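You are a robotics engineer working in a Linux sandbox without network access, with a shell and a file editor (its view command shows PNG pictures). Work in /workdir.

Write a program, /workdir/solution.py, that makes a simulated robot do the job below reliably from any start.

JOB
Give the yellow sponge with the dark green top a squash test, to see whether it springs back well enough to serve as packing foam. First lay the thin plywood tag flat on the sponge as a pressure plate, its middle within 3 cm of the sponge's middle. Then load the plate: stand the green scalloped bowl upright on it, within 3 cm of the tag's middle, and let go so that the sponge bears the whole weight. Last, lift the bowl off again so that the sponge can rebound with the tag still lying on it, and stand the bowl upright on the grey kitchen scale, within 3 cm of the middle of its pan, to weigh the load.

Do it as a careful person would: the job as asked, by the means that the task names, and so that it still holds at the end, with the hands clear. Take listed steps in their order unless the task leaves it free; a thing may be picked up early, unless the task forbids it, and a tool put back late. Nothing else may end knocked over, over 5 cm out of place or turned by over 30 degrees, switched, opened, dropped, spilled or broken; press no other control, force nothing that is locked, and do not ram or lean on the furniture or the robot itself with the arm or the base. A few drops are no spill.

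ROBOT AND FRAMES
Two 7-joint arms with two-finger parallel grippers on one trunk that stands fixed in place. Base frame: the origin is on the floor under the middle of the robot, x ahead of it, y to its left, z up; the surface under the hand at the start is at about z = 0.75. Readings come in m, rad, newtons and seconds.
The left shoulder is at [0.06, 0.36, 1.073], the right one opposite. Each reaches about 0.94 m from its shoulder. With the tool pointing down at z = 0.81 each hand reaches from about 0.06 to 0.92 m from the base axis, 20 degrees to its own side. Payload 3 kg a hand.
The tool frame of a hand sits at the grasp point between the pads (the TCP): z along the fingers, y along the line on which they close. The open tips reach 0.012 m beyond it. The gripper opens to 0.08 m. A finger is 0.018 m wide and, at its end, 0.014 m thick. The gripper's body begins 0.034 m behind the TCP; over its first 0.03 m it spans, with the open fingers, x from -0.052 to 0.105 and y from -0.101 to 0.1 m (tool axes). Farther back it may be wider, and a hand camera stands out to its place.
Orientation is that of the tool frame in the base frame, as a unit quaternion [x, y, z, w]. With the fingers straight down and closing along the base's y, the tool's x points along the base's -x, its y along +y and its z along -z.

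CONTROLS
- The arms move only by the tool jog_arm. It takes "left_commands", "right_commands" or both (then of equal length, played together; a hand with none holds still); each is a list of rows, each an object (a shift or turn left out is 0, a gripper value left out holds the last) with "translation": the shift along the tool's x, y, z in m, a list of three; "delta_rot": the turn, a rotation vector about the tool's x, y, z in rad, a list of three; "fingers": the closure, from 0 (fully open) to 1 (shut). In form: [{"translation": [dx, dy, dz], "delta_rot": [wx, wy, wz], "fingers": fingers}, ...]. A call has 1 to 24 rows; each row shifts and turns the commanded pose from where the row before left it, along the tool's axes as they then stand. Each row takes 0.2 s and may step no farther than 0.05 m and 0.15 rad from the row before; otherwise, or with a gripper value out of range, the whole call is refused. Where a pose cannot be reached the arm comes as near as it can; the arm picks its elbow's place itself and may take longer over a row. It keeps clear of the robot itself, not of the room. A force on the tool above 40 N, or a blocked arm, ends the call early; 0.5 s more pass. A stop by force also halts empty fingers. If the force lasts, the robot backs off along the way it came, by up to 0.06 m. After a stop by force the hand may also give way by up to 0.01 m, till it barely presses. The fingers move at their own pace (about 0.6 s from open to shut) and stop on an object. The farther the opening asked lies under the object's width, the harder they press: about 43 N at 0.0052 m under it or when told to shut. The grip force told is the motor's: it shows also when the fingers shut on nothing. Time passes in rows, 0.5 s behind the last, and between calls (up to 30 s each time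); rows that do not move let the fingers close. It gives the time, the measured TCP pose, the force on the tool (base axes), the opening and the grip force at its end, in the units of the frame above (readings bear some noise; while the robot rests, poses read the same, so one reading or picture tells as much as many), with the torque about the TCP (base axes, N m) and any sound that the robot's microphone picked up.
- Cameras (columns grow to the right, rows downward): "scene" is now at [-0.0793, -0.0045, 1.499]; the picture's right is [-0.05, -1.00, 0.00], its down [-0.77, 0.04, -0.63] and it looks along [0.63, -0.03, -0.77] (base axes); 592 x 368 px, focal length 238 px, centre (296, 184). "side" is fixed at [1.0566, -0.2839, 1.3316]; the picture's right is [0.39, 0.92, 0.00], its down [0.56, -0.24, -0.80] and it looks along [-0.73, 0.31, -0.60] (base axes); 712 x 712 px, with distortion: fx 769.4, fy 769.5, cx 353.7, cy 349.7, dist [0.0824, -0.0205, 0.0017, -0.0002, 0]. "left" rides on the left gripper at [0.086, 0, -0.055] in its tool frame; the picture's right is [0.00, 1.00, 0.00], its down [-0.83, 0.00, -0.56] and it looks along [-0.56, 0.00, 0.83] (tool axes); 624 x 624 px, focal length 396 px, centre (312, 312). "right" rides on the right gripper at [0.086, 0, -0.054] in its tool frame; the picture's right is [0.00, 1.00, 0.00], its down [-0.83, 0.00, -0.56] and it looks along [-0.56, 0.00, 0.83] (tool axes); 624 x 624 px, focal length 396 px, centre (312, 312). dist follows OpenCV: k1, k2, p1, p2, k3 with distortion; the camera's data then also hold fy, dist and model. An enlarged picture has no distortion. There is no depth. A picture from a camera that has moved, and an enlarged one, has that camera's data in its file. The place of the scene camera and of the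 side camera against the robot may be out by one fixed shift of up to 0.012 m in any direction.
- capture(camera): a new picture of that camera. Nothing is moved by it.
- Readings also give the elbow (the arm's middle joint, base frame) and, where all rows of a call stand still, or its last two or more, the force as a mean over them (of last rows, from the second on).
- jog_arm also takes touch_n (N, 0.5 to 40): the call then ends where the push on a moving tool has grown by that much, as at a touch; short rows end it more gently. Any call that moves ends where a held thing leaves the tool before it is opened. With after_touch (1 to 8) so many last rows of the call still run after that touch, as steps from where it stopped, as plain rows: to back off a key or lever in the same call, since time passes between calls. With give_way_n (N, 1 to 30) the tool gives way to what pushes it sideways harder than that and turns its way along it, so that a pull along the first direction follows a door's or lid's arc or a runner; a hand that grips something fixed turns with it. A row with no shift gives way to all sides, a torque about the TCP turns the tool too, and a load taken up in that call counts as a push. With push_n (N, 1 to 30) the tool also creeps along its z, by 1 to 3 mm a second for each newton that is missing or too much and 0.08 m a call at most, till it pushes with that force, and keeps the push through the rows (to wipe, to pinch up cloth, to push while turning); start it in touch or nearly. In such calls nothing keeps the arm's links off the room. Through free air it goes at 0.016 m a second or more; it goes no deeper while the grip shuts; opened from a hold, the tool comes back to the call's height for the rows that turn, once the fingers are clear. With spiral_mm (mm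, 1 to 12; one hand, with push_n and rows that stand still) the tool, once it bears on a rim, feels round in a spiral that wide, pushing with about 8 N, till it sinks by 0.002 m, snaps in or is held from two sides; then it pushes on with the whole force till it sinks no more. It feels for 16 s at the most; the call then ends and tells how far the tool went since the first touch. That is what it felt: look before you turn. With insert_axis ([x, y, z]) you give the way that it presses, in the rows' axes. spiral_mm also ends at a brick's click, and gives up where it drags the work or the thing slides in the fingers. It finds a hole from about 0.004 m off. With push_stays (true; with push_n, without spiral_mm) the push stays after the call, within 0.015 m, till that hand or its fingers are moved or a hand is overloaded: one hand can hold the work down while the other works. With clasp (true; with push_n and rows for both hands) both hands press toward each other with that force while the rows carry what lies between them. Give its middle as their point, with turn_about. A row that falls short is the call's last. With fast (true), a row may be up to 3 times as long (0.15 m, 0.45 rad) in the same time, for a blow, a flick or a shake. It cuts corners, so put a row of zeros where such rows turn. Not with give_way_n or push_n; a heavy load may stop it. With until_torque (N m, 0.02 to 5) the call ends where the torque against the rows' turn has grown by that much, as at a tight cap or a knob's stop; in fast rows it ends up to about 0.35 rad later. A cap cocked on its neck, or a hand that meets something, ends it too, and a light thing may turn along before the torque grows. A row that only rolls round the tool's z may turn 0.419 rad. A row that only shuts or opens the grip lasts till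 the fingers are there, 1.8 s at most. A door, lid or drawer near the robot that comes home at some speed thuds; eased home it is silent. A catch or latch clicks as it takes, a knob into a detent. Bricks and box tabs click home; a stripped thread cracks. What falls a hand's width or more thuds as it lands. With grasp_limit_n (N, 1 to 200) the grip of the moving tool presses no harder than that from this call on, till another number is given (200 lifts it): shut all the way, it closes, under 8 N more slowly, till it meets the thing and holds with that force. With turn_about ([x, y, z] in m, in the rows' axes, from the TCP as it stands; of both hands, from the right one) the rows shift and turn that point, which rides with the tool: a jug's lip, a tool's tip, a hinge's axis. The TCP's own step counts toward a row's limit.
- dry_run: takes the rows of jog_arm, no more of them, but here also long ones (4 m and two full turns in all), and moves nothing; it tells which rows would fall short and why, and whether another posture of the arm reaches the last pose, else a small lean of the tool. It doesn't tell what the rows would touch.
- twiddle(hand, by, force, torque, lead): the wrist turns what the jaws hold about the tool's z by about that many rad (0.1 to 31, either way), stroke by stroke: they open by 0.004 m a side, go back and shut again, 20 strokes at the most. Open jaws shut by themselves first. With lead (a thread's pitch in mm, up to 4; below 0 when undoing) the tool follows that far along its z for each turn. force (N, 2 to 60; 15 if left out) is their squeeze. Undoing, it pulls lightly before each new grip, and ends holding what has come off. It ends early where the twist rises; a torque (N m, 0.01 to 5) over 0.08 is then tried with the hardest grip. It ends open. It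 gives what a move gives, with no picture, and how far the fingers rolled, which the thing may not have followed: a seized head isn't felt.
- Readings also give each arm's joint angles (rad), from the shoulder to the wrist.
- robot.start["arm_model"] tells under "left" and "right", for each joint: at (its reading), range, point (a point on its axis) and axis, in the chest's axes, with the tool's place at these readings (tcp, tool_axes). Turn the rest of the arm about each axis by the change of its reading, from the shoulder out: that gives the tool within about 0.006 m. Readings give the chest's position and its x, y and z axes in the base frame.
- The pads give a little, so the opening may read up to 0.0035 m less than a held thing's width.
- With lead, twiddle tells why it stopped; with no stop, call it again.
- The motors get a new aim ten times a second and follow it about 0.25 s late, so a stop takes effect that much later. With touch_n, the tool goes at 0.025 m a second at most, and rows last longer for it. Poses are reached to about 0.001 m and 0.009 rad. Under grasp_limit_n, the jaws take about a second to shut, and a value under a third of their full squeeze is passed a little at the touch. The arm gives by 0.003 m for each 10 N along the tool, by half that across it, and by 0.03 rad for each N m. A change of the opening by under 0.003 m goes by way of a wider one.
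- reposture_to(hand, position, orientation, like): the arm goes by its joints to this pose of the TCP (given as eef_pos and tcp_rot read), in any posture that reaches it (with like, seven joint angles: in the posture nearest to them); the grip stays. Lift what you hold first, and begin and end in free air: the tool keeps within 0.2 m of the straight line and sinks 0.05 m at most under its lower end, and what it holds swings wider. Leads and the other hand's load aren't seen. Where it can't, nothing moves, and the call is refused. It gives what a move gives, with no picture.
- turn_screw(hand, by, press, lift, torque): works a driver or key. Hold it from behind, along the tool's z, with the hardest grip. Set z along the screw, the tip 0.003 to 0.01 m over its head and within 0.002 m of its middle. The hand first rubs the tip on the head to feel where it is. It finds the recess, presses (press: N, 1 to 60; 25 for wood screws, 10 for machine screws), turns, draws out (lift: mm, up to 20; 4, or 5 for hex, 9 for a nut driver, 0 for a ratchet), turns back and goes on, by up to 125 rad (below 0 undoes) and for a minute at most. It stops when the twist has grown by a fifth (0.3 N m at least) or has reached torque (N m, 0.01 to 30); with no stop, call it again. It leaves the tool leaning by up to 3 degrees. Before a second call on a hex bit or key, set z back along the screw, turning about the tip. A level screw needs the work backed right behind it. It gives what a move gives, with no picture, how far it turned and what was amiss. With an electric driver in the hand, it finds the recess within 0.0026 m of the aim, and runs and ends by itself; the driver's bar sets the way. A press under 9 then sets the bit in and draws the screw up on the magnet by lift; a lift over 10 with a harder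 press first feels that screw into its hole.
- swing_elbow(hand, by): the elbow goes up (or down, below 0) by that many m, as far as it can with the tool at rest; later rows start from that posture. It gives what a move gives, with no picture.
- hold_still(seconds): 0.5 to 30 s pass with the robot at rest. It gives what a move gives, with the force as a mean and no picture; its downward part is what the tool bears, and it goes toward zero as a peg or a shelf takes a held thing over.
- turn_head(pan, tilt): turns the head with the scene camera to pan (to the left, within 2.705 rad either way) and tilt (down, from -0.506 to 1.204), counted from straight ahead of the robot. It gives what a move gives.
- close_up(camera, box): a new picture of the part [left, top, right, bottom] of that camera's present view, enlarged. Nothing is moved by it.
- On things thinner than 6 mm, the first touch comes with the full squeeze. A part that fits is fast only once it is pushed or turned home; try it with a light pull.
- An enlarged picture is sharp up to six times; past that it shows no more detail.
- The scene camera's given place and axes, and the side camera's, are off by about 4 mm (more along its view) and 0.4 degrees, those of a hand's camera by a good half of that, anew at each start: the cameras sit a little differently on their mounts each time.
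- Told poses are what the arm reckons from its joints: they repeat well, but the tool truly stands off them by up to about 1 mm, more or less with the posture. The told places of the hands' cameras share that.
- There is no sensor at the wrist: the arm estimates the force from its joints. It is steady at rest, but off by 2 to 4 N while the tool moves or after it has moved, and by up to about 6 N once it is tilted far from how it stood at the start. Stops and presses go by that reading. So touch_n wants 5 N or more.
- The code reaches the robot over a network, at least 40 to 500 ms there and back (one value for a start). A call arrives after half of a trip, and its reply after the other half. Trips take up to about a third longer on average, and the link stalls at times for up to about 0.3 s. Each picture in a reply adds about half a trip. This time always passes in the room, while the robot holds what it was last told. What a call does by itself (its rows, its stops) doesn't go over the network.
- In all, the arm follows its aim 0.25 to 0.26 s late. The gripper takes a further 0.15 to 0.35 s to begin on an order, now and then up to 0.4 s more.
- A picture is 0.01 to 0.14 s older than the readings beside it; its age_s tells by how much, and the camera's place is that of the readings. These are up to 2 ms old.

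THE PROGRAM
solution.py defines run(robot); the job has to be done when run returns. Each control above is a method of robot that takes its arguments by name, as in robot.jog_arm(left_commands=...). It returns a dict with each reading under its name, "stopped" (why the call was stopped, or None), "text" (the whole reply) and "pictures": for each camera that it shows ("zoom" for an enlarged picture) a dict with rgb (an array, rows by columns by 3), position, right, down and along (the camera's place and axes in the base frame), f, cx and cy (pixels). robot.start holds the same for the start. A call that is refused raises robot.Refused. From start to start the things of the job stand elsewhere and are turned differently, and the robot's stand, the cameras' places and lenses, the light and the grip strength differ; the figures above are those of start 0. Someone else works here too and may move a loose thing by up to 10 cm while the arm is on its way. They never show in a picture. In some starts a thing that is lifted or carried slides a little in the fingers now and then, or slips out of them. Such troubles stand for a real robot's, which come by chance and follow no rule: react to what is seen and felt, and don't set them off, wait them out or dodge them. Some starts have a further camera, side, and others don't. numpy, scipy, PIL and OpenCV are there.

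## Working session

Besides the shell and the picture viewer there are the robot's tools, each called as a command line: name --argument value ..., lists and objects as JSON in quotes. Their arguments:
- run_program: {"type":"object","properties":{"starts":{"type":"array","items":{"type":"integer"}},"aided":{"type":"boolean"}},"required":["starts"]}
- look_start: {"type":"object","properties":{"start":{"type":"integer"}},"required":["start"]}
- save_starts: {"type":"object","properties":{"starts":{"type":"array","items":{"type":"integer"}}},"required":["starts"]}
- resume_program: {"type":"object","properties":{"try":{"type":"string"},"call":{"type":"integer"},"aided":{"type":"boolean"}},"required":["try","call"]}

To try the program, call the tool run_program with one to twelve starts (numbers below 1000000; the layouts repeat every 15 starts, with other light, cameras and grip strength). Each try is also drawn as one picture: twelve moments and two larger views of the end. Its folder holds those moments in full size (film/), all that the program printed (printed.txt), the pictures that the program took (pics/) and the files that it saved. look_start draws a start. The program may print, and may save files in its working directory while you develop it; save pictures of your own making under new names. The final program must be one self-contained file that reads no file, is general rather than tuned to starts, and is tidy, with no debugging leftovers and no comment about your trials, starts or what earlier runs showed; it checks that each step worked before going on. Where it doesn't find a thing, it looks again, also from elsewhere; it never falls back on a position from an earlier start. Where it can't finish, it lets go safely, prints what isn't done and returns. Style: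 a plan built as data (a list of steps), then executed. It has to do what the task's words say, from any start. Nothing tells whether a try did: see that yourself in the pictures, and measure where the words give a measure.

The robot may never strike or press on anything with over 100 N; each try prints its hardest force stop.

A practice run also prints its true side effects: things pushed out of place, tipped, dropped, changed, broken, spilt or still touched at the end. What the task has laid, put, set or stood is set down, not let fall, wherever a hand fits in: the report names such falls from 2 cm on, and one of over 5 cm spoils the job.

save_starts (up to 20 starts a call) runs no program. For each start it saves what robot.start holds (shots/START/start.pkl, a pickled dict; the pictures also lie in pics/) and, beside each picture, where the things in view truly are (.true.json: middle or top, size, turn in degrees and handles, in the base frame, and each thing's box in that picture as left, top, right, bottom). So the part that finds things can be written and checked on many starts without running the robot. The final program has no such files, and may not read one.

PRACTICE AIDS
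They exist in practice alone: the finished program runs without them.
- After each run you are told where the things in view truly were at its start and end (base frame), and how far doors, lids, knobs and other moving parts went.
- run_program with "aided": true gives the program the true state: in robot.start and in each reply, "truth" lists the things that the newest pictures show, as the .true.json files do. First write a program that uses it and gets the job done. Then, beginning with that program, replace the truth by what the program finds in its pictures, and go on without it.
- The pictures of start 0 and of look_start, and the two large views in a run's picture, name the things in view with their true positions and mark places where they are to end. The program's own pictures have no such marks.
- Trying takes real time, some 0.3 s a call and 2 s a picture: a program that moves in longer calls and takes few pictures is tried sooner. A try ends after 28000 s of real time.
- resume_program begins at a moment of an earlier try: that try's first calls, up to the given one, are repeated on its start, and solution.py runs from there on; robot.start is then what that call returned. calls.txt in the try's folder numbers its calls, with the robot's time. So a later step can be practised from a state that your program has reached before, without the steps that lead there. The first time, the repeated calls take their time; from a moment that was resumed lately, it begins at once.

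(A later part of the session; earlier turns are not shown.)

```bash
cd /workdir; cat > summ.py <<'E'
import json,glob,pickle,sys,os
def truth(i):
    T={}
    for f in glob.glob(f'shots/{i}/pics/*.true.json'):
        for t in json.load(open(f))['things']:
            T.setdefault(t['name'],t)
    return T
if __name__=='__main__':
  for i in range(20):
    s=pickle.load(open(f'shots/{i}/start.pkl','rb'))
    T=truth(i)
    print('==',i,list(s['pictures']),s['left_eef_pos'],s['left_tcp_rot'],s['right_eef_pos'],s['right_tcp_rot'],s['head pan, tilt'],s['pictures']['scene']['position'],s['pictures']['scene']['f'],s['pictures']['scene']['rgb'].shape,s['pictures']['left']['f'],s['pictures']['left']['rgb'].shape,s['chest position'])
    for n,t in T.items():
        if 'bead' in n and 'bangle' not in n or 'trigger' in n: continue
        print('   ',n,t.get('centre',t.get('top')),t.get('size',t.get('corners')),t.get('yaw'),t.get('foot_top_z',t.get('top_z')))
E
python3 summ.py
```

```text
== 0 ['scene', 'right', 'left', 'side'] [0.5894, 0.1864, 0.9821] [0.0, 1.0, 0.0, 0.0] [0.5036, -0.2753, 1.0458] [0.0, 1.0, 0.0, 0.0] [-0.052, 0.883] [-0.0793 -0.0045  1.499 ] 237.6 (368, 592, 3) 395.7 (624, 624, 3) [-0.0, -0.0001, 1.0729]
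    plywood gift tag [0.337, 0.135, 0.751] [0.085, 0.048, 0.003] 90.0 [0.75, 0.753]
    sponge [0.413, -0.09, 0.766] [[0.364, -0.113, 0.753], [0.416, -0.144, 0.767], [0.462, -0.067, 0.779], [0.41, -0.036, 0.753]] None 0.782
    green scalloped bowl [0.571, 0.037, 0.775] [0.096, 0.096, 0.05] 13.0 [0.75, 0.8]
    kitchen scale pan [0.618, -0.15, 0.768] [0.146, 0.14] -90.0 None
    glue remover spray [0.37, -0.315, 0.862] [0.099, 0.052, 0.225] 30.0 [0.75, 0.975]
    toggles drawer [0.389, -0.449, 0.884] None None None
    beaded wire bangle [0.43, 0.24, 0.753] [0.076, 0.076, 0.01] 90.0 [0.749, 0.758]
    kitchen scale tare button [0.514, -0.205, 0.769] None None None
    measuring jug [0.65, -0.39, 0.822] [0.173, 0.12, 0.145] -70.0 [0.75, 0.895]
    ash gem box [0.661, 0.41, 0.769] [0.214, 0.24, 0.038] 91.0 [0.75, 0.788]
    kitchen scale [0.6, -0.15, 0.759] [0.17, 0.22, 0.018] -90.0 [0.75, 0.768]
== 1 ['scene', 'right', 'left', 'side'] [0.5363, 0.3375, 1.0742] [0.0, 1.0, 0.0, 0.0] [0.6206, -0.1111, 1.0766] [-0.001, 1.0, 0.0, 0.0] [0.133, 0.698] [-0.0697  0.0125  1.5158] 223.9 (368, 592, 3) 395.7 (624, 624, 3) [0.0001, -0.0001, 1.073]
    plywood gift tag [0.525, 0.193, 0.751] [0.085, 0.048, 0.003] 90.0 [0.75, 0.753]
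    sponge [0.425, 0.135, 0.766] [[0.392, 0.178, 0.753], [0.398, 0.088, 0.753], [0.458, 0.092, 0.753], [0.452, 0.182, 0.767]] None 0.782
    green scalloped bowl [0.639, 0.225, 0.775] [0.096, 0.096, 0.05] -177.0 [0.75, 0.8]
    kitchen scale pan [0.568, -0.1, 0.768] [0.146, 0.14] -90.0 None
    kitchen scale [0.55, -0.1, 0.759] [0.17, 0.22, 0.018] -90.0 [0.75, 0.768]
    measuring jug [0.6, -0.34, 0.822] [0.173, 0.12, 0.145] -70.0 [0.75, 0.895]
    ash gem box [0.611, 0.46, 0.769] [0.214, 0.24, 0.038] 91.0 [0.75, 0.788]
    jewellery box lid [0.355, 0.46, 0.806] None None None
    kitchen scale tare button [0.464, -0.155, 0.769] None None None
== 2 ['scene', 'right', 'left', 'side'] [0.4939, 0.2938, 1.0358] [0.0, 1.0, 0.0, 0.0] [0.598, -0.2216, 1.013] [0.0, 1.0, 0.0, 0.001] [0.086, 0.963] [-0.0849  0.0068  1.4924] 228.5 (368, 592, 3) 395.7 (624, 624, 3) [-0.0, -0.0001, 1.0727]
    plywood gift tag [0.525, 0.049, 0.751] [0.085, 0.048, 0.003] 90.0 [0.75, 0.753]
    sponge [0.376, 0.085, 0.766] [[0.346, 0.13, 0.767], [0.346, 0.041, 0.779], [0.405, 0.04, 0.753], [0.406, 0.13, 0.753]] None 0.782
    green scalloped bowl [0.623, 0.219, 0.775] [0.096, 0.096, 0.05] 18.0 [0.75, 0.8]
    kitchen scale pan [0.618, -0.1, 0.768] [0.146, 0.14] -90.0 None
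    measuring jug [0.65, -0.34, 0.822] [0.173, 0.12, 0.145] -70.0 [0.75, 0.895]
    kitchen scale tare button [0.514, -0.155, 0.769] None None None
    kitchen scale [0.6, -0.1, 0.759] [0.17, 0.22, 0.018] -90.0 [0.75, 0.768]
    glue remover spray [0.37, -0.265, 0.862] [0.099, 0.052, 0.225] 30.0 [0.75, 0.975]
    beaded wire bangle [0.43, 0.29, 0.753] [0.076, 0.076, 0.01] 90.0 [0.749, 0.758]
    jewellery box lid [0.405, 0.46, 0.806] None None None
    walnut jewellery box [0.405, 0.46, 0.775] [0.17, 0.115, 0.05] 90.0 [0.75, 0.8]
== 3 ['scene', 'right', 'left', 'side'] [0.64, 0.1523, 0.9936] [-0.001, 1.0, 0.0, 0.0] [0.5521, -0.3459, 1.0773] [-0.001, 1.0, 0.0, 0.0] [0.183, 0.834] [-0.0776  0.016   1.5033] 268.7 (368, 592, 3) 395.7 (624, 624, 3) [0.0, -0.0001, 1.073]
    plywood gift tag [0.406, 0.053, 0.751] [0.085, 0.048, 0.003] 90.0 [0.75, 0.753]
    sponge [0.345, -0.185, 0.766] [[0.291, -0.184, 0.779], [0.324, -0.234, 0.753], [0.399, -0.186, 0.753], [0.366, -0.135, 0.753]] None 0.782
    green scalloped bowl [0.584, 0.102, 0.775] [0.096, 0.096, 0.05] -45.0 [0.75, 0.8]
    kitchen scale pan [0.618, -0.15, 0.768] [0.146, 0.14] -90.0 None
    toggles drawer [0.389, -0.449, 0.884] None None None
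    measuring jug [0.65, -0.39, 0.822] [0.173, 0.12, 0.145] -70.0 [0.75, 0.895]
    glue remover spray [0.37, -0.315, 0.862] [0.099, 0.052, 0.225] 30.0 [0.75, 0.975]
    rose pearl strand [0.814, 0.247, 0.759] [[0.807, 0.272, 0.759], [0.805, 0.219, 0.759], [0.818, 0.223, 0.759], [0.825, 0.265, 0.759]] None 0.759
== 4 ['scene', 'right', 'left', 'side'] [0.6431, 0.2518, 1.0556] [-0.001, 1.0, 0.0, 0.001] [0.6327, -0.1965, 1.0069] [0.001, 1.0, 0.0, 0.001] [-0.024, 0.948] [-0.0835 -0.002   1.4937] 300.8 (368, 592, 3) 395.7 (624, 624, 3) [0.0001, -0.0002, 1.0729]
    plywood gift tag [0.468, -0.002, 0.751] [0.085, 0.048, 0.003] 90.0 [0.75, 0.753]
    sponge [0.333, -0.056, 0.766] [[0.287, -0.028, 0.753], [0.324, -0.109, 0.767], [0.379, -0.084, 0.753], [0.342, -0.003, 0.753]] None 0.782
    green scalloped bowl [0.601, 0.213, 0.775] [0.096, 0.096, 0.05] 102.0 [0.75, 0.8]
    kitchen scale pan [0.568, -0.15, 0.768] [0.146, 0.14] -90.0 None
    kitchen scale [0.55, -0.15, 0.759] [0.17, 0.22, 0.018] -90.0 [0.75, 0.768]
    measuring jug [0.6, -0.39, 0.822] [0.173, 0.12, 0.145] -70.0 [0.75, 0.895]
    kitchen scale tare button [0.464, -0.205, 0.769] None None None
    tweezer arm [0.793, -0.091, 0.78] None None None
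== 5 ['scene', 'right', 'left', 'side'] [0.5312, 0.2887, 1.0429] [0.0, 1.0, 0.0, 0.0] [0.6088, -0.117, 1.0298] [0.0, 1.0, 0.0, 0.0] [-0.096, 0.848] [-0.0774 -0.0083  1.5021] 232.9 (368, 592, 3) 395.7 (624, 624, 3) [-0.0001, -0.0001, 1.0729]
    plywood gift tag [0.632, 0.14, 0.751] [0.085, 0.048, 0.003] 90.0 [0.75, 0.753]
    sponge [0.46, 0.126, 0.766] [[0.414, 0.098, 0.753], [0.468, 0.073, 0.767], [0.506, 0.154, 0.779], [0.452, 0.179, 0.753]] None 0.782
    green scalloped bowl [0.624, 0.273, 0.775] [0.096, 0.096, 0.05] -96.0 [0.75, 0.8]
    kitchen scale pan [0.618, -0.1, 0.768] [0.146, 0.14] -90.0 None
    kitchen scale [0.6, -0.1, 0.759] [0.17, 0.22, 0.018] -90.0 [0.75, 0.768]
    kitchen scale tare button [0.514, -0.155, 0.769] None None None
    measuring jug [0.65, -0.34, 0.822] [0.173, 0.12, 0.145] -70.0 [0.75, 0.895]
    beaded wire bangle [0.43, 0.29, 0.753] [0.076, 0.076, 0.01] 90.0 [0.749, 0.758]
    jewellery box lid [0.405, 0.46, 0.806] None None None
== 6 ['scene', 'right', 'left', 'side'] [0.6123, 0.1919, 1.0408] [0.0, 1.0, 0.0, 0.0] [0.5999, -0.3012, 1.0279] [0.0, 1.0, 0.0, 0.0] [-0.314, 0.981] [-0.0896 -0.0241  1.4911] 239.5 (368, 592, 3) 395.7 (624, 624, 3) [0.0002, -0.0, 1.073]
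    plywood gift tag [0.495, -0.009, 0.751] [0.085, 0.048, 0.003] 90.0 [0.75, 0.753]
    sponge [0.359, -0.106, 0.766] [[0.306, -0.098, 0.753], [0.372, -0.158, 0.779], [0.412, -0.114, 0.753], [0.346, -0.054, 0.753]] None 0.782
    green scalloped bowl [0.606, 0.15, 0.775] [0.096, 0.096, 0.05] -117.0 [0.75, 0.8]
    kitchen scale pan [0.568, -0.2, 0.768] [0.146, 0.14] -90.0 None
    measuring jug [0.6, -0.44, 0.822] [0.173, 0.12, 0.145] -70.0 [0.75, 0.895]
    kitchen scale [0.55, -0.2, 0.759] [0.17, 0.22, 0.018] -90.0 [0.75, 0.768]
    kitchen scale tare button [0.464, -0.255, 0.769] None None None
    rose pearl strand [0.764, 0.197, 0.759] [[0.757, 0.222, 0.759], [0.755, 0.169, 0.759], [0.768, 0.173, 0.759], [0.776, 0.215, 0.759]] None 0.759
    ash gem box [0.611, 0.36, 0.769] [0.214, 0.24, 0.038] 91.0 [0.75, 0.788]
== 7 ['scene', 'right', 'left', 'side'] [0.6053, 0.3274, 1.0834] [-0.001, 1.0, 0.0, 0.0] [0.5898, -0.1412, 1.0199] [0.0, 1.0, 0.0, 0.0] [-0.208, 0.96] [-0.086  -0.0165  1.4927] 267.3 (368, 592, 3) 395.7 (624, 624, 3) [-0.0003, 0.0001, 1.073]
    plywood gift tag [0.37, -0.05, 0.751] [0.085, 0.048, 0.003] 90.0 [0.75, 0.753]
    sponge [0.57, 0.091, 0.766] [[0.517, 0.099, 0.753], [0.583, 0.039, 0.779], [0.623, 0.083, 0.753], [0.557, 0.144, 0.753]] None 0.782
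    green scalloped bowl [0.665, 0.268, 0.775] [0.096, 0.096, 0.05] -108.0 [0.75, 0.8]
    kitchen scale pan [0.618, -0.1, 0.768] [0.146, 0.14] -90.0 None
    kitchen scale [0.6, -0.1, 0.759] [0.17, 0.22, 0.018] -90.0 [0.75, 0.768]
    kitchen scale tare button [0.514, -0.155, 0.769] None None None
    measuring jug [0.65, -0.34, 0.822] [0.173, 0.12, 0.145] -70.0 [0.75, 0.895]
    glue remover spray [0.37, -0.265, 0.862] [0.099, 0.052, 0.225] 30.0 [0.75, 0.975]
== 8 ['scene', 'right', 'left', 'side'] [0.5332, 0.1171, 1.0389] [-0.001, 1.0, 0.0, 0.001] [0.5887, -0.3217, 1.0556] [0.0, 1.0, 0.0, 0.0] [-0.251, 0.974] [-0.0878 -0.0196  1.4917] 294.2 (368, 592, 3) 395.7 (624, 624, 3) [0.0, 0.0001, 1.073]
    plywood gift tag [0.502, -0.053, 0.751] [0.085, 0.048, 0.003] 90.0 [0.75, 0.753]
    sponge [0.298, -0.229, 0.766] [[0.25, -0.254, 0.753], [0.34, -0.263, 0.753], [0.346, -0.204, 0.753], [0.257, -0.195, 0.767]] None 0.782
    green scalloped bowl [0.574, 0.123, 0.775] [0.096, 0.096, 0.05] -121.0 [0.75, 0.8]
    kitchen scale pan [0.568, -0.2, 0.768] [0.146, 0.14] -90.0 None
    measuring jug [0.6, -0.44, 0.822] [0.173, 0.12, 0.145] -70.0 [0.75, 0.895]
    kitchen scale tare button [0.464, -0.255, 0.769] None None None
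    kitchen scale [0.55, -0.2, 0.759] [0.17, 0.22, 0.018] -90.0 [0.75, 0.768]
    beaded wire bangle [0.38, 0.19, 0.753] [0.076, 0.076, 0.01] 90.0 [0.749, 0.758]
    glue remover spray [0.32, -0.365, 0.862] [0.099, 0.052, 0.225] 30.0 [0.75, 0.975]
    toggles drawer [0.339, -0.499, 0.884] None None None
== 9 ['scene', 'right', 'left', 'side'] [0.6205, 0.2566, 1.0827] [0.001, 1.0, -0.001, -0.001] [0.4755, -0.2794, 0.9837] [0.0, 1.0, 0.0, -0.001] [-0.012, 1.061] [-9.1900e-02 -9.0000e-04  1.4851e+00] 292.1 (368, 592, 3) 395.7 (624, 624, 3) [0.0, 0.0001, 1.0729]
    plywood gift tag [0.347, 0.015, 0.751] [0.085, 0.048, 0.003] 90.0 [0.75, 0.753]
    sponge [0.393, -0.148, 0.766] [[0.341, -0.135, 0.753], [0.401, -0.201, 0.767], [0.445, -0.161, 0.753], [0.385, -0.095, 0.753]] None 0.782
    green scalloped bowl [0.553, 0.218, 0.775] [0.096, 0.096, 0.05] 5.0 [0.75, 0.8]
    kitchen scale pan [0.618, -0.15, 0.768] [0.146, 0.14] -90.0 None
    glue remover spray [0.37, -0.315, 0.862] [0.099, 0.052, 0.225] 30.0 [0.75, 0.975]
    kitchen scale tare button [0.514, -0.205, 0.769] None None None
    measuring jug [0.65, -0.39, 0.822] [0.173, 0.12, 0.145] -70.0 [0.75, 0.895]
    kitchen scale [0.6, -0.15, 0.759] [0.17, 0.22, 0.018] -90.0 [0.75, 0.768]
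    ash gem box [0.661, 0.41, 0.769] [0.214, 0.24, 0.038] 91.0 [0.75, 0.788]
    findings chest [0.385, -0.61, 0.837] [0.437, 0.15, 0.174] 90.0 [0.75, 0.924]
    rose pearl strand [0.814, 0.247, 0.759] [[0.807, 0.272, 0.759], [0.805, 0.219, 0.759], [0.818, 0.223, 0.759], [0.825, 0.265, 0.759]] None 0.759
    beaded wire bangle [0.6, -0.55, 0.753] [0.076, 0.076, 0.01] 90.0 [0.749, 0.758]
== 10 ['scene', 'right', 'left', 'side'] [0.6487, 0.2598, 1.0456] [-0.001, 1.0, 0.0, 0.0] [0.5902, -0.2756, 1.0221] [-0.002, 1.0, -0.001, -0.001] [0.187, 0.658] [-0.0687  0.0179  1.5195] 222.8 (368, 592, 3) 395.7 (624, 624, 3) [0.0, 0.0, 1.073]
    plywood gift tag [0.488, 0.076, 0.751] [0.085, 0.048, 0.003] 90.0 [0.75, 0.753]
    sponge [0.466, -0.088, 0.766] [[0.413, -0.076, 0.767], [0.436, -0.132, 0.753], [0.519, -0.099, 0.753], [0.497, -0.043, 0.753]] None 0.782
    green scalloped bowl [0.665, 0.195, 0.775] [0.096, 0.096, 0.05] 119.0 [0.75, 0.8]
    kitchen scale pan [0.668, -0.1, 0.768] [0.146, 0.14] -90.0 None
    measuring jug [0.7, -0.34, 0.822] [0.173, 0.12, 0.145] -70.0 [0.75, 0.895]
    toggles drawer [0.439, -0.399, 0.884] None None None
    glue remover spray [0.42, -0.265, 0.862] [0.099, 0.052, 0.225] 30.0 [0.75, 0.975]
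    kitchen scale tare button [0.564, -0.155, 0.769] None None None
    steel hoops drawer [0.439, -0.506, 0.884] None None None
    repairs drawer [0.439, -0.399, 0.772] None None None
    kitchen scale [0.65, -0.1, 0.759] [0.17, 0.22, 0.018] -90.0 [0.75, 0.768]
    brass wire drawer [0.439, -0.506, 0.828] None None None
    beaded wire bangle [0.48, 0.29, 0.753] [0.076, 0.076, 0.01] 90.0 [0.749, 0.758]
== 11 ['scene', 'right', 'left', 'side'] [0.5346, 0.1787, 1.0557] [0.0, 1.0, 0.0, 0.0] [0.5719, -0.2921, 1.0142] [0.001, 1.0, 0.0, 0.0] [0.349, 0.867] [-0.0833  0.0293  1.5004] 252.1 (368, 592, 3) 395.7 (624, 624, 3) [0.0001, 0.0001, 1.073]
    plywood gift tag [0.336, 0.13, 0.751] [0.085, 0.048, 0.003] 90.0 [0.75, 0.753]
    sponge [0.381, -0.14, 0.766] [[0.331, -0.12, 0.779], [0.343, -0.178, 0.753], [0.431, -0.16, 0.753], [0.419, -0.102, 0.753]] None 0.782
    green scalloped bowl [0.573, 0.135, 0.775] [0.096, 0.096, 0.05] -78.0 [0.75, 0.8]
    kitchen scale pan [0.618, -0.15, 0.768] [0.146, 0.14] -90.0 None
    measuring jug [0.65, -0.39, 0.822] [0.173, 0.12, 0.145] -70.0 [0.75, 0.895]
    glue remover spray [0.37, -0.315, 0.862] [0.099, 0.052, 0.225] 30.0 [0.75, 0.975]
    kitchen scale tare button [0.514, -0.205, 0.769] None None None
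    toggles drawer [0.389, -0.449, 0.884] None None None
    kitchen scale [0.6, -0.15, 0.759] [0.17, 0.22, 0.018] -90.0 [0.75, 0.768]
    beaded wire bangle [0.43, 0.24, 0.753] [0.076, 0.076, 0.01] 90.0 [0.749, 0.758]
    repairs drawer [0.389, -0.449, 0.772] None None None
== 12 ['scene', 'right', 'left', 'side'] [0.5046, 0.2629, 0.9981] [0.0, 1.0, 0.0, 0.0] [0.6519, -0.2095, 1.0686] [0.0, 1.0, -0.001, 0.0] [0.257, 1.028] [-0.0917  0.0189  1.4875] 292.3 (368, 592, 3) 395.7 (624, 624, 3) [-0.0, 0.0001, 1.0729]
    plywood gift tag [0.577, 0.077, 0.751] [0.085, 0.048, 0.003] 90.0 [0.75, 0.753]
    sponge [0.406, -0.134, 0.766] [[0.358, -0.158, 0.779], [0.409, -0.188, 0.753], [0.454, -0.11, 0.753], [0.403, -0.08, 0.753]] None 0.782
    green scalloped bowl [0.595, 0.199, 0.775] [0.096, 0.096, 0.05] -105.0 [0.75, 0.8]
    kitchen scale pan [0.618, -0.15, 0.768] [0.146, 0.14] -90.0 None
    beaded wire bangle [0.43, 0.24, 0.753] [0.076, 0.076, 0.01] 90.0 [0.749, 0.758]
    jewellery box lid [0.405, 0.41, 0.806] None None None
    walnut jewellery box [0.405, 0.41, 0.775] [0.17, 0.115, 0.05] 90.0 [0.75, 0.8]
    measuring jug [0.65, -0.39, 0.822] [0.173, 0.12, 0.145] -70.0 [0.75, 0.895]
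    kitchen scale [0.6, -0.15, 0.759] [0.17, 0.22, 0.018] -90.0 [0.75, 0.768]
    ash gem box [0.661, 0.41, 0.769] [0.214, 0.24, 0.038] 91.0 [0.75, 0.788]
    kitchen scale tare button [0.514, -0.205, 0.769] None None None
== 13 ['scene', 'right', 'left', 'side'] [0.4673, 0.268, 1.0356] [0.001, 1.0, 0.0, -0.002] [0.6674, -0.1577, 0.9785] [0.0, 1.0, 0.0, 0.0] [-0.063, 0.785] [-0.0734 -0.0058  1.5077] 282.5 (368, 592, 3) 395.7 (624, 624, 3) [-0.0001, -0.0, 1.073]
    plywood gift tag [0.486, 0.07, 0.751] [0.085, 0.048, 0.003] 90.0 [0.75, 0.753]
    sponge [0.388, 0.009, 0.766] [[0.338, 0.03, 0.753], [0.388, -0.045, 0.767], [0.438, -0.012, 0.753], [0.388, 0.063, 0.753]] None 0.782
    green scalloped bowl [0.656, 0.207, 0.775] [0.096, 0.096, 0.05] -139.0 [0.75, 0.8]
    kitchen scale pan [0.668, -0.1, 0.768] [0.146, 0.14] -90.0 None
    kitchen scale [0.65, -0.1, 0.759] [0.17, 0.22, 0.018] -90.0 [0.75, 0.768]
    kitchen scale tare button [0.564, -0.155, 0.769] None None None
    measuring jug [0.7, -0.34, 0.822] [0.173, 0.12, 0.145] -70.0 [0.75, 0.895]
    beaded wire bangle [0.48, 0.29, 0.753] [0.076, 0.076, 0.01] 90.0 [0.749, 0.758]
    glue remover spray [0.42, -0.265, 0.862] [0.099, 0.052, 0.225] 30.0 [0.75, 0.975]
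    jewellery box lid [0.455, 0.46, 0.806] None None None
== 14 ['scene', 'right', 'left', 'side'] [0.5893, 0.2549, 1.0103] [-0.001, 1.0, 0.0, 0.0] [0.6373, -0.1468, 1.0716] [-0.001, 1.0, 0.0, 0.001] [-0.045, 0.922] [-0.0818 -0.0037  1.4959] 233.6 (368, 592, 3) 395.7 (624, 624, 3) [0.0001, -0.0001, 1.073]
    plywood gift tag [0.33, 0.236, 0.751] [0.085, 0.048, 0.003] 90.0 [0.75, 0.753]
    sponge [0.358, -0.113, 0.766] [[0.306, -0.098, 0.753], [0.364, -0.166, 0.753], [0.41, -0.128, 0.753], [0.353, -0.059, 0.767]] None 0.782
    green scalloped bowl [0.585, 0.178, 0.775] [0.096, 0.096, 0.05] 62.0 [0.75, 0.8]
    kitchen scale pan [0.618, -0.15, 0.768] [0.146, 0.14] -90.0 None
    ash gem box [0.661, 0.41, 0.769] [0.214, 0.24, 0.038] 91.0 [0.75, 0.788]
    beaded wire bangle [0.43, 0.24, 0.753] [0.076, 0.076, 0.01] 90.0 [0.749, 0.758]
    kitchen scale [0.6, -0.15, 0.759] [0.17, 0.22, 0.018] -90.0 [0.75, 0.768]
    jewellery box lid [0.405, 0.41, 0.806] None None None
    kitchen scale tare button [0.514, -0.205, 0.769] None None None
    rose pearl strand [0.814, 0.247, 0.759] [[0.807, 0.272, 0.759], [0.805, 0.219, 0.759], [0.818, 0.223, 0.759], [0.825, 0.265, 0.759]] None 0.759
== 15 ['scene', 'right', 'left', 'side'] [0.5199, 0.2558, 1.0221] [0.0, 1.0, 0.0, 0.0] [0.553, -0.2176, 1.0284] [-0.001, 1.0, 0.0, 0.0] [-0.213, 0.815] [-0.077  -0.0189  1.505 ] 302.5 (368, 592, 3) 395.7 (624, 624, 3) [-0.0001, 0.0, 1.0728]
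    plywood gift tag [0.337, 0.135, 0.751] [0.085, 0.048, 0.003] 90.0 [0.75, 0.753]
    sponge [0.413, -0.09, 0.766] [[0.364, -0.113, 0.753], [0.416, -0.144, 0.767], [0.462, -0.067, 0.779], [0.41, -0.036, 0.753]] None 0.782
    green scalloped bowl [0.571, 0.037, 0.775] [0.096, 0.096, 0.05] 13.0 [0.75, 0.8]
    kitchen scale pan [0.618, -0.15, 0.768] [0.146, 0.14] -90.0 None
    kitchen scale tare button [0.514, -0.205, 0.769] None None None
    glue remover spray [0.37, -0.315, 0.862] [0.099, 0.052, 0.225] 30.0 [0.75, 0.975]
    kitchen scale [0.6, -0.15, 0.759] [0.17, 0.22, 0.018] -90.0 [0.75, 0.768]
    measuring jug [0.65, -0.39, 0.822] [0.173, 0.12, 0.145] -70.0 [0.75, 0.895]
    beaded wire bangle [0.43, 0.24, 0.753] [0.076, 0.076, 0.01] 90.0 [0.749, 0.758]
    jewellery box lid [0.405, 0.41, 0.806] None None None
    walnut jewellery box [0.405, 0.41, 0.775] [0.17, 0.115, 0.05] 90.0 [0.75, 0.8]
    ash gem box [0.661, 0.41, 0.769] [0.214, 0.24, 0.038] 91.0 [0.75, 0.788]
== 16 ['scene', 'right', 'left', 'side'] [0.5938, 0.367, 1.0411] [-0.001, 1.0, 0.0, 0.0] [0.4819, -0.0554, 1.0179] [-0.002, 1.0, 0.0, 0.0] [-0.222, 1.07] [-0.0942 -0.0158  1.4844] 297.7 (368, 592, 3) 395.7 (624, 624, 3) [-0.0002, -0.0, 1.073]
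    plywood gift tag [0.525, 0.193, 0.751] [0.085, 0.048, 0.003] 90.0 [0.75, 0.753]
    sponge [0.425, 0.135, 0.766] [[0.392, 0.178, 0.753], [0.398, 0.088, 0.753], [0.458, 0.092, 0.753], [0.452, 0.182, 0.767]] None 0.782
    green scalloped bowl [0.639, 0.225, 0.775] [0.096, 0.096, 0.05] -177.0 [0.75, 0.8]
    kitchen scale pan [0.568, -0.1, 0.768] [0.146, 0.14] -90.0 None
    kitchen scale tare button [0.464, -0.155, 0.769] None None None
    kitchen scale [0.55, -0.1, 0.759] [0.17, 0.22, 0.018] -90.0 [0.75, 0.768]
    ash gem box [0.611, 0.46, 0.769] [0.214, 0.24, 0.038] 91.0 [0.75, 0.788]
    glue remover spray [0.32, -0.265, 0.862] [0.099, 0.052, 0.225] 30.0 [0.75, 0.975]
    rose pearl strand [0.763, 0.297, 0.759] [[0.757, 0.322, 0.759], [0.755, 0.269, 0.759], [0.768, 0.273, 0.759], [0.775, 0.315, 0.759]] None 0.759
    jewellery box lid [0.355, 0.46, 0.806] None None None
== 17 ['scene', 'right', 'left', 'side'] [0.5014, 0.3207, 1.0595] [0.0, 1.0, 0.0, 0.0] [0.5572, -0.1646, 1.0267] [-0.001, 1.0, 0.0, 0.0] [0.138, 1.005] [-0.0883  0.0105  1.4893] 262.2 (368, 592, 3) 395.7 (624, 624, 3) [0.0, -0.0, 1.0731]
    plywood gift tag [0.525, 0.049, 0.751] [0.085, 0.048, 0.003] 90.0 [0.75, 0.753]
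    sponge [0.376, 0.085, 0.766] [[0.346, 0.13, 0.767], [0.346, 0.041, 0.779], [0.405, 0.04, 0.753], [0.406, 0.13, 0.753]] None 0.782
    green scalloped bowl [0.623, 0.219, 0.775] [0.096, 0.096, 0.05] 18.0 [0.75, 0.8]
    kitchen scale pan [0.618, -0.1, 0.768] [0.146, 0.14] -90.0 None
    kitchen scale tare button [0.514, -0.155, 0.769] None None None
    kitchen scale [0.6, -0.1, 0.759] [0.17, 0.22, 0.018] -90.0 [0.75, 0.768]
    glue remover spray [0.37, -0.265, 0.862] [0.099, 0.052, 0.225] 30.0 [0.75, 0.975]
    measuring jug [0.65, -0.34, 0.822] [0.173, 0.12, 0.145] -70.0 [0.75, 0.895]
    jewellery box lid [0.405, 0.46, 0.806] None None None
    beaded wire bangle [0.43, 0.29, 0.753] [0.076, 0.076, 0.01] 90.0 [0.749, 0.758]
    walnut jewellery box [0.405, 0.46, 0.775] [0.17, 0.115, 0.05] 90.0 [0.75, 0.8]
== 18 ['scene', 'right', 'left', 'side'] [0.5184, 0.1816, 1.0756] [0.0, 1.0, 0.0, 0.0] [0.6415, -0.2657, 1.0289] [-0.001, 1.0, 0.0, 0.002] [0.162, 1.038] [-0.091   0.0119  1.4867] 288.1 (368, 592, 3) 395.7 (624, 624, 3) [-0.0001, 0.0, 1.0729]
    plywood gift tag [0.406, 0.053, 0.751] [0.085, 0.048, 0.003] 90.0 [0.75, 0.753]
    sponge [0.345, -0.185, 0.766] [[0.291, -0.184, 0.779], [0.324, -0.234, 0.753], [0.399, -0.186, 0.753], [0.366, -0.135, 0.753]] None 0.782
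    green scalloped bowl [0.584, 0.102, 0.775] [0.096, 0.096, 0.05] -45.0 [0.75, 0.8]
    kitchen scale pan [0.618, -0.15, 0.768] [0.146, 0.14] -90.0 None
    measuring jug [0.65, -0.39, 0.822] [0.173, 0.12, 0.145] -70.0 [0.75, 0.895]
    kitchen scale [0.6, -0.15, 0.759] [0.17, 0.22, 0.018] -90.0 [0.75, 0.768]
    kitchen scale tare button [0.514, -0.205, 0.769] None None None
    glue remover spray [0.37, -0.315, 0.862] [0.099, 0.052, 0.225] 30.0 [0.75, 0.975]
    beaded wire bangle [0.43, 0.24, 0.753] [0.076, 0.076, 0.01] 90.0 [0.749, 0.758]
    toggles drawer [0.389, -0.449, 0.884] None None None
== 19 ['scene', 'right', 'left', 'side'] [0.6505, 0.2028, 1.0183] [0.0, 1.0, -0.001, -0.001] [0.6555, -0.2095, 1.0071] [-0.001, 1.0, 0.0, 0.0] [-0.264, 0.773] [-0.0758 -0.0238  1.5088] 225.3 (368, 592, 3) 395.7 (624, 624, 3) [-0.0002, -0.0001, 1.0732]
    plywood gift tag [0.468, -0.002, 0.751] [0.085, 0.048, 0.003] 90.0 [0.75, 0.753]
    sponge [0.333, -0.056, 0.766] [[0.287, -0.028, 0.753], [0.324, -0.109, 0.767], [0.379, -0.084, 0.753], [0.342, -0.003, 0.753]] None 0.782
    green scalloped bowl [0.601, 0.213, 0.775] [0.096, 0.096, 0.05] 102.0 [0.75, 0.8]
    kitchen scale pan [0.568, -0.15, 0.768] [0.146, 0.14] -90.0 None
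    measuring jug [0.6, -0.39, 0.822] [0.173, 0.12, 0.145] -70.0 [0.75, 0.895]
    kitchen scale [0.55, -0.15, 0.759] [0.17, 0.22, 0.018] -90.0 [0.75, 0.768]
    rose pearl strand [0.764, 0.247, 0.759] [[0.757, 0.272, 0.759], [0.755, 0.219, 0.759], [0.768, 0.223, 0.759], [0.775, 0.265, 0.759]] None 0.759
    white silk thread [0.769, 0.253, 0.76] [[0.764, 0.274, 0.761], [0.765, 0.22, 0.761], [0.767, 0.222, 0.761], [0.782, 0.268, 0.759]] None 0.762
    tweezer arm [0.793, -0.091, 0.78] None None None
```

```bash
cd /workdir; mkdir -p v; python3 -c "
import pickle,numpy as np,cv2
from PIL import Image
for k,rng in enumerate([range(0,6),range(6,12),range(12,18)]):
  ims=[]
  for i in rng:
    s=pickle.load(open(f'shots/{i}/start.pkl','rb'))
    im=s['pictures']['scene']['rgb']
    im=cv2.resize(im,(888,552),interpolation=cv2.INTER_CUBIC)
    cv2.putText(im,str(i),(10,30),0,1,(255,0,0),2)
    ims.append(im)
  Image.fromarray(np.vstack([np.hstack(ims[j:j+2]) for j in range(0,6,2)])).save(f'v/sc{k}.png')
"
```

```text
(no output)
```

View /workdir/v/sc0.png

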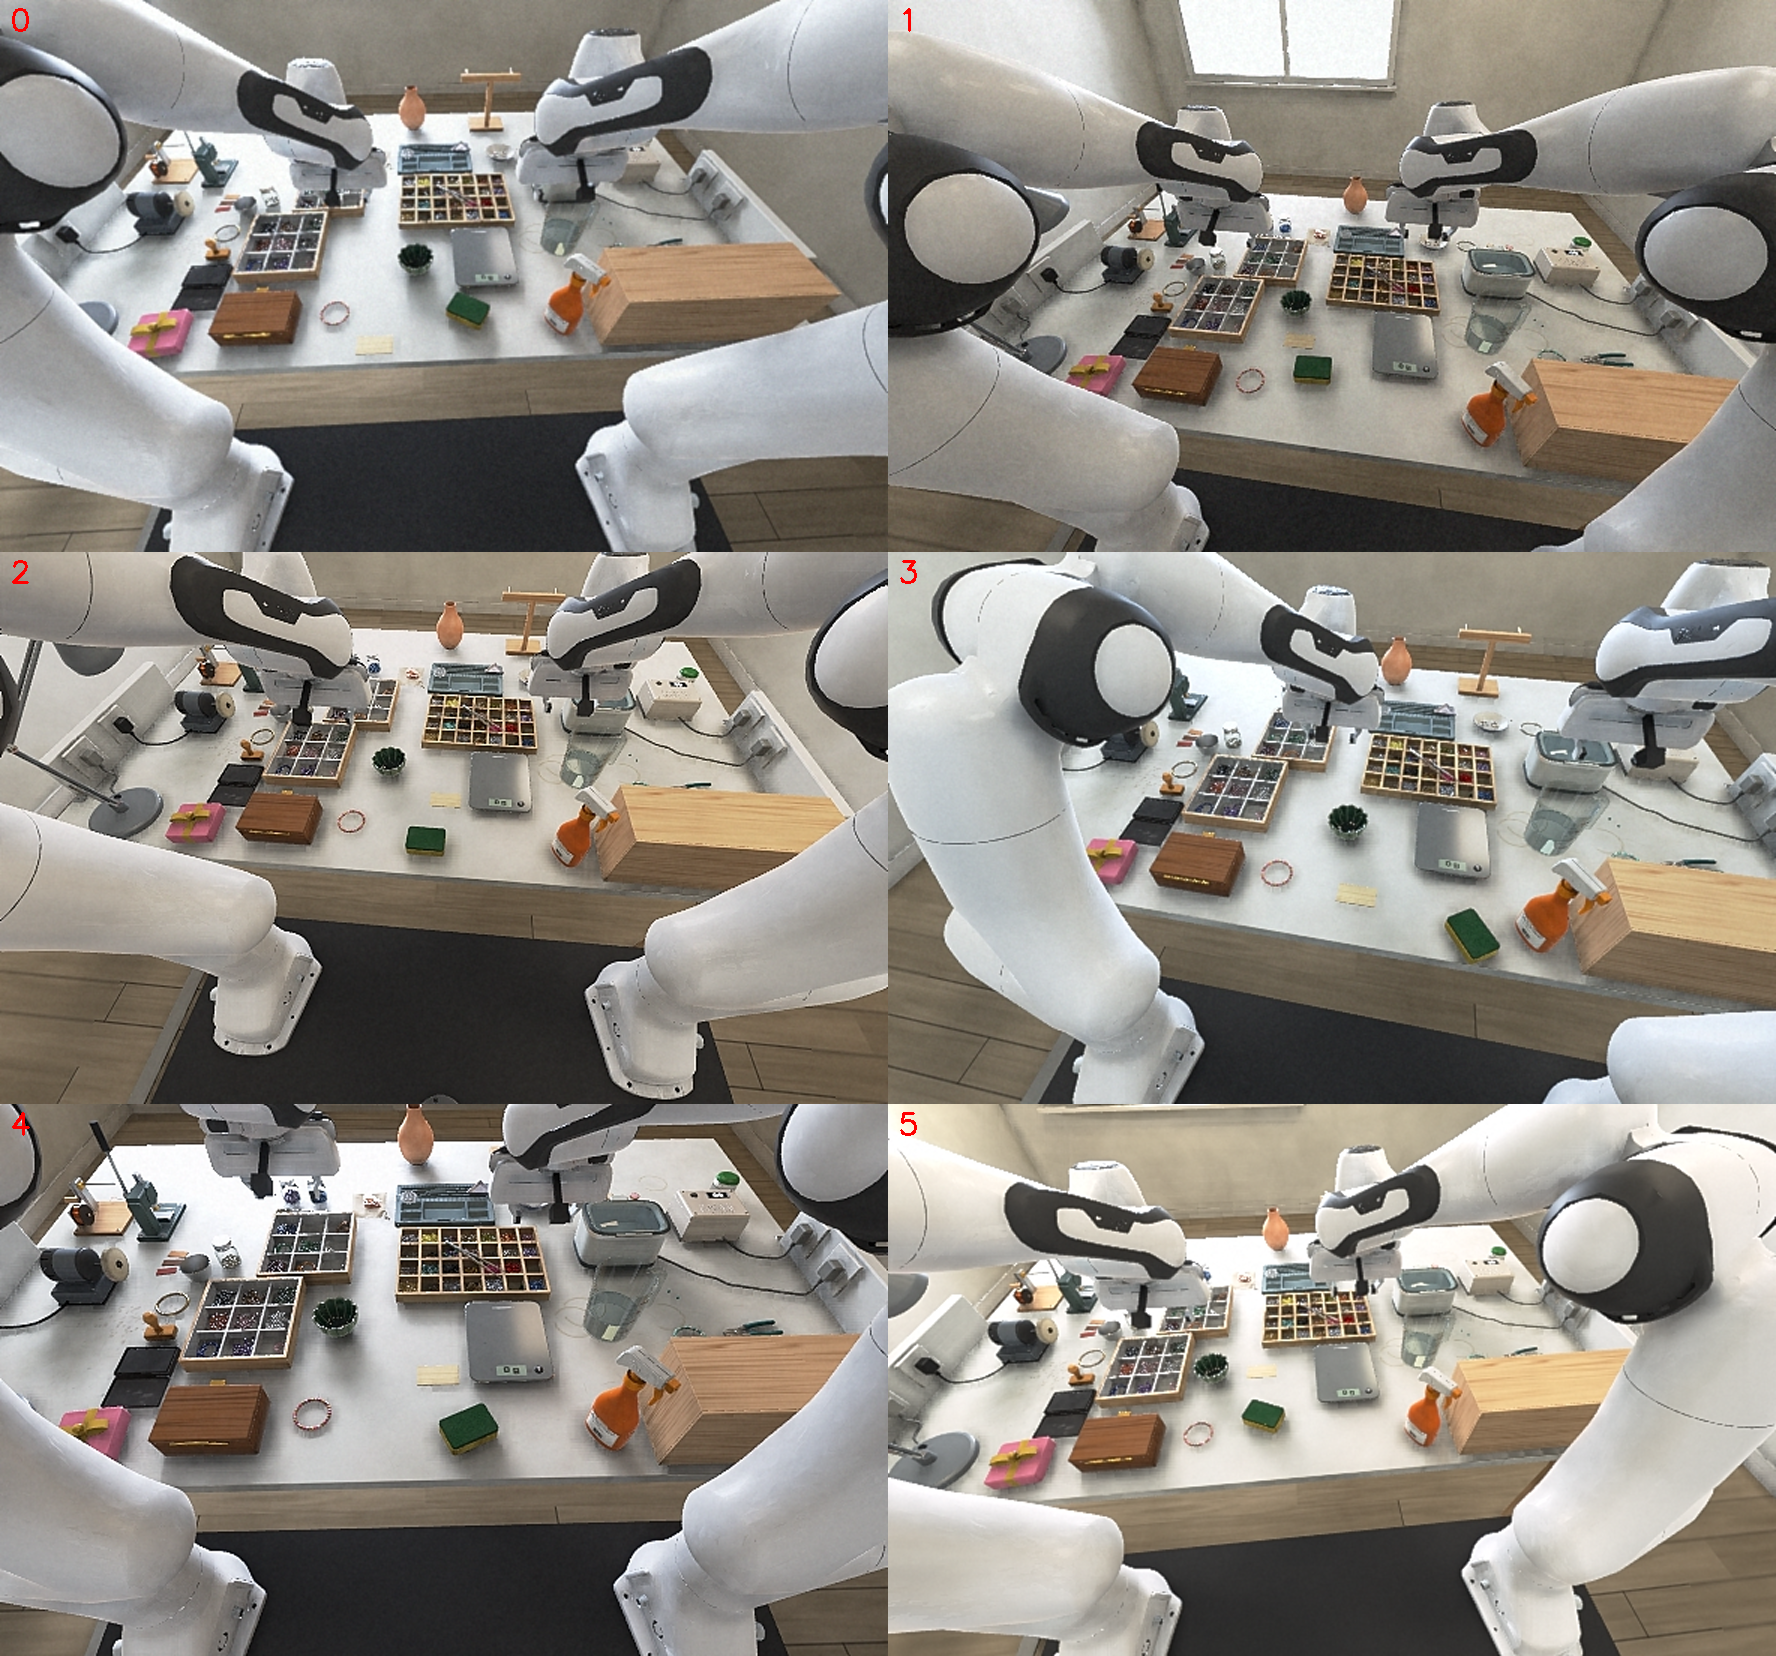

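View /workdir/v/sc1.png

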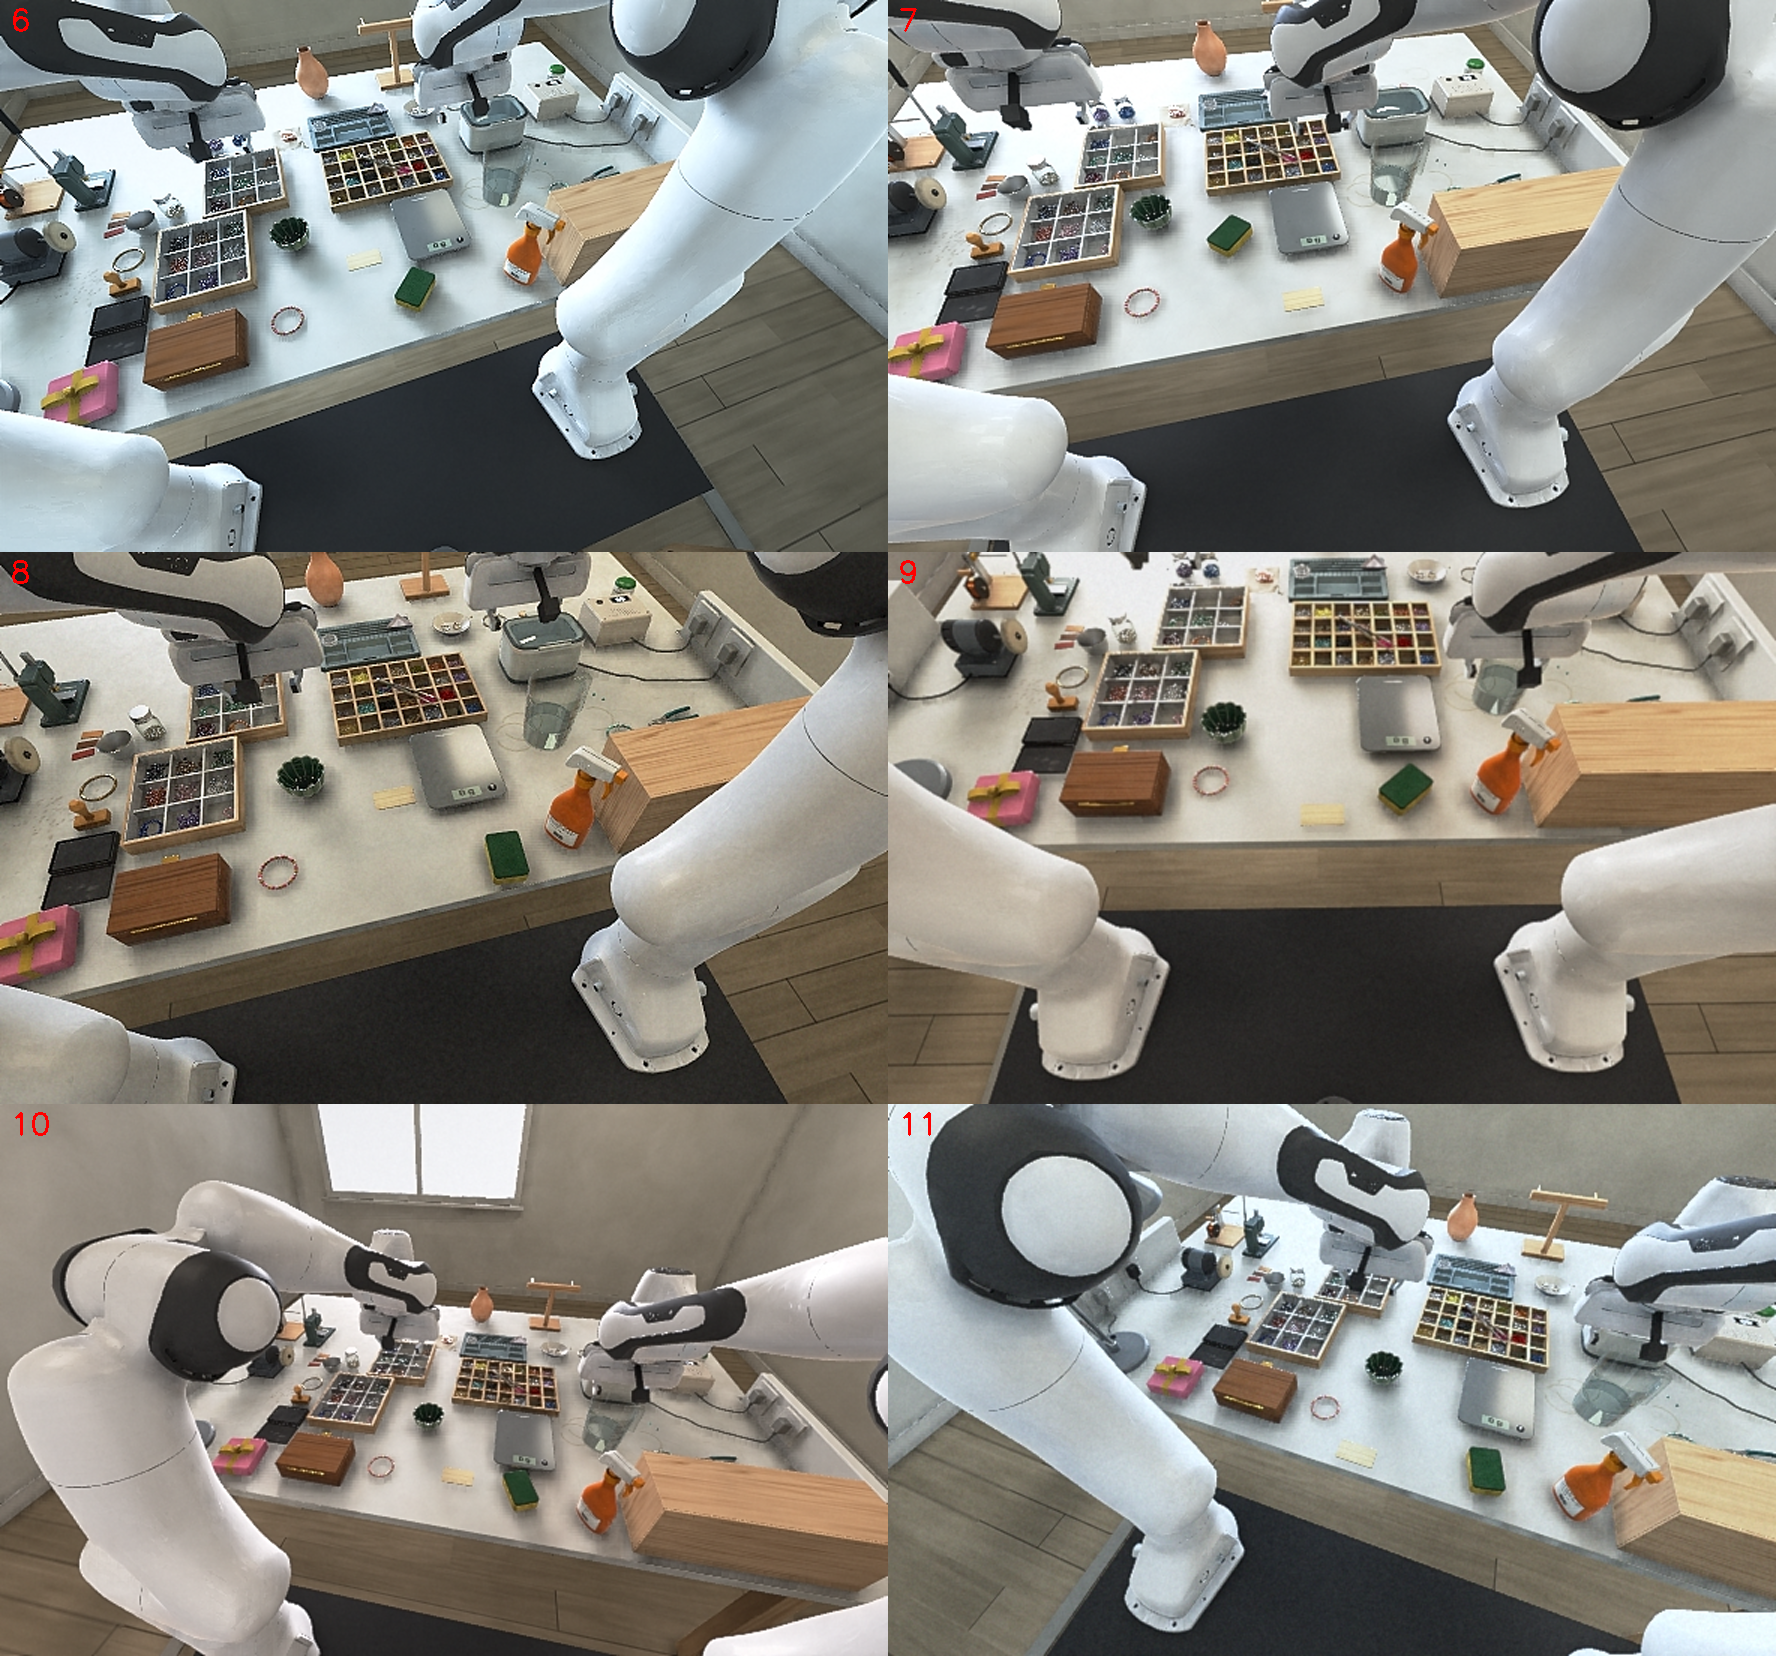

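```bash
cd /workdir; python3 -c "
import pickle,numpy as np,cv2,json
from PIL import Image
for name in ['plywood gift tag','green scalloped bowl','sponge','kitchen scale']:
  ims=[]
  for i in range(20):
    s=pickle.load(open(f'shots/{i}/start.pkl','rb'))
    for c in ['left','right','side']:
      if c not in s['pictures']: continue
      for t in json.load(open(f'shots/{i}/pics/000_{c}.true.json'))['things']:
        if t['name']==name and 'box' in t:
          l,tp,r,b=t['box']; im=s['pictures'][c]['rgb']
          if l<=0 or tp<=0 or r>=im.shape[1]-1: continue
          cx,cy=(l+r)/2,(tp+b)/2; h=max(r-l,b-tp)*0.7
          M=np.array([[150/h,0,150-150/h*cx],[0,150/h,150-150/h*cy]])
          o=cv2.warpAffine(im,M,(300,300),flags=cv2.INTER_CUBIC)
          cv2.putText(o,f'{i} {c}',(5,20),0,.6,(255,0,0),2)
          ims.append(o)
  ims=ims[:24]
  while len(ims)%6: ims.append(np.zeros((300,300,3),np.uint8))
  Image.fromarray(np.vstack([np.hstack(ims[j:j+6]) for j in range(0,len(ims),6)])).save(f'v/{name.split()[-1]}.png')
"
```

```text
(no output)
```

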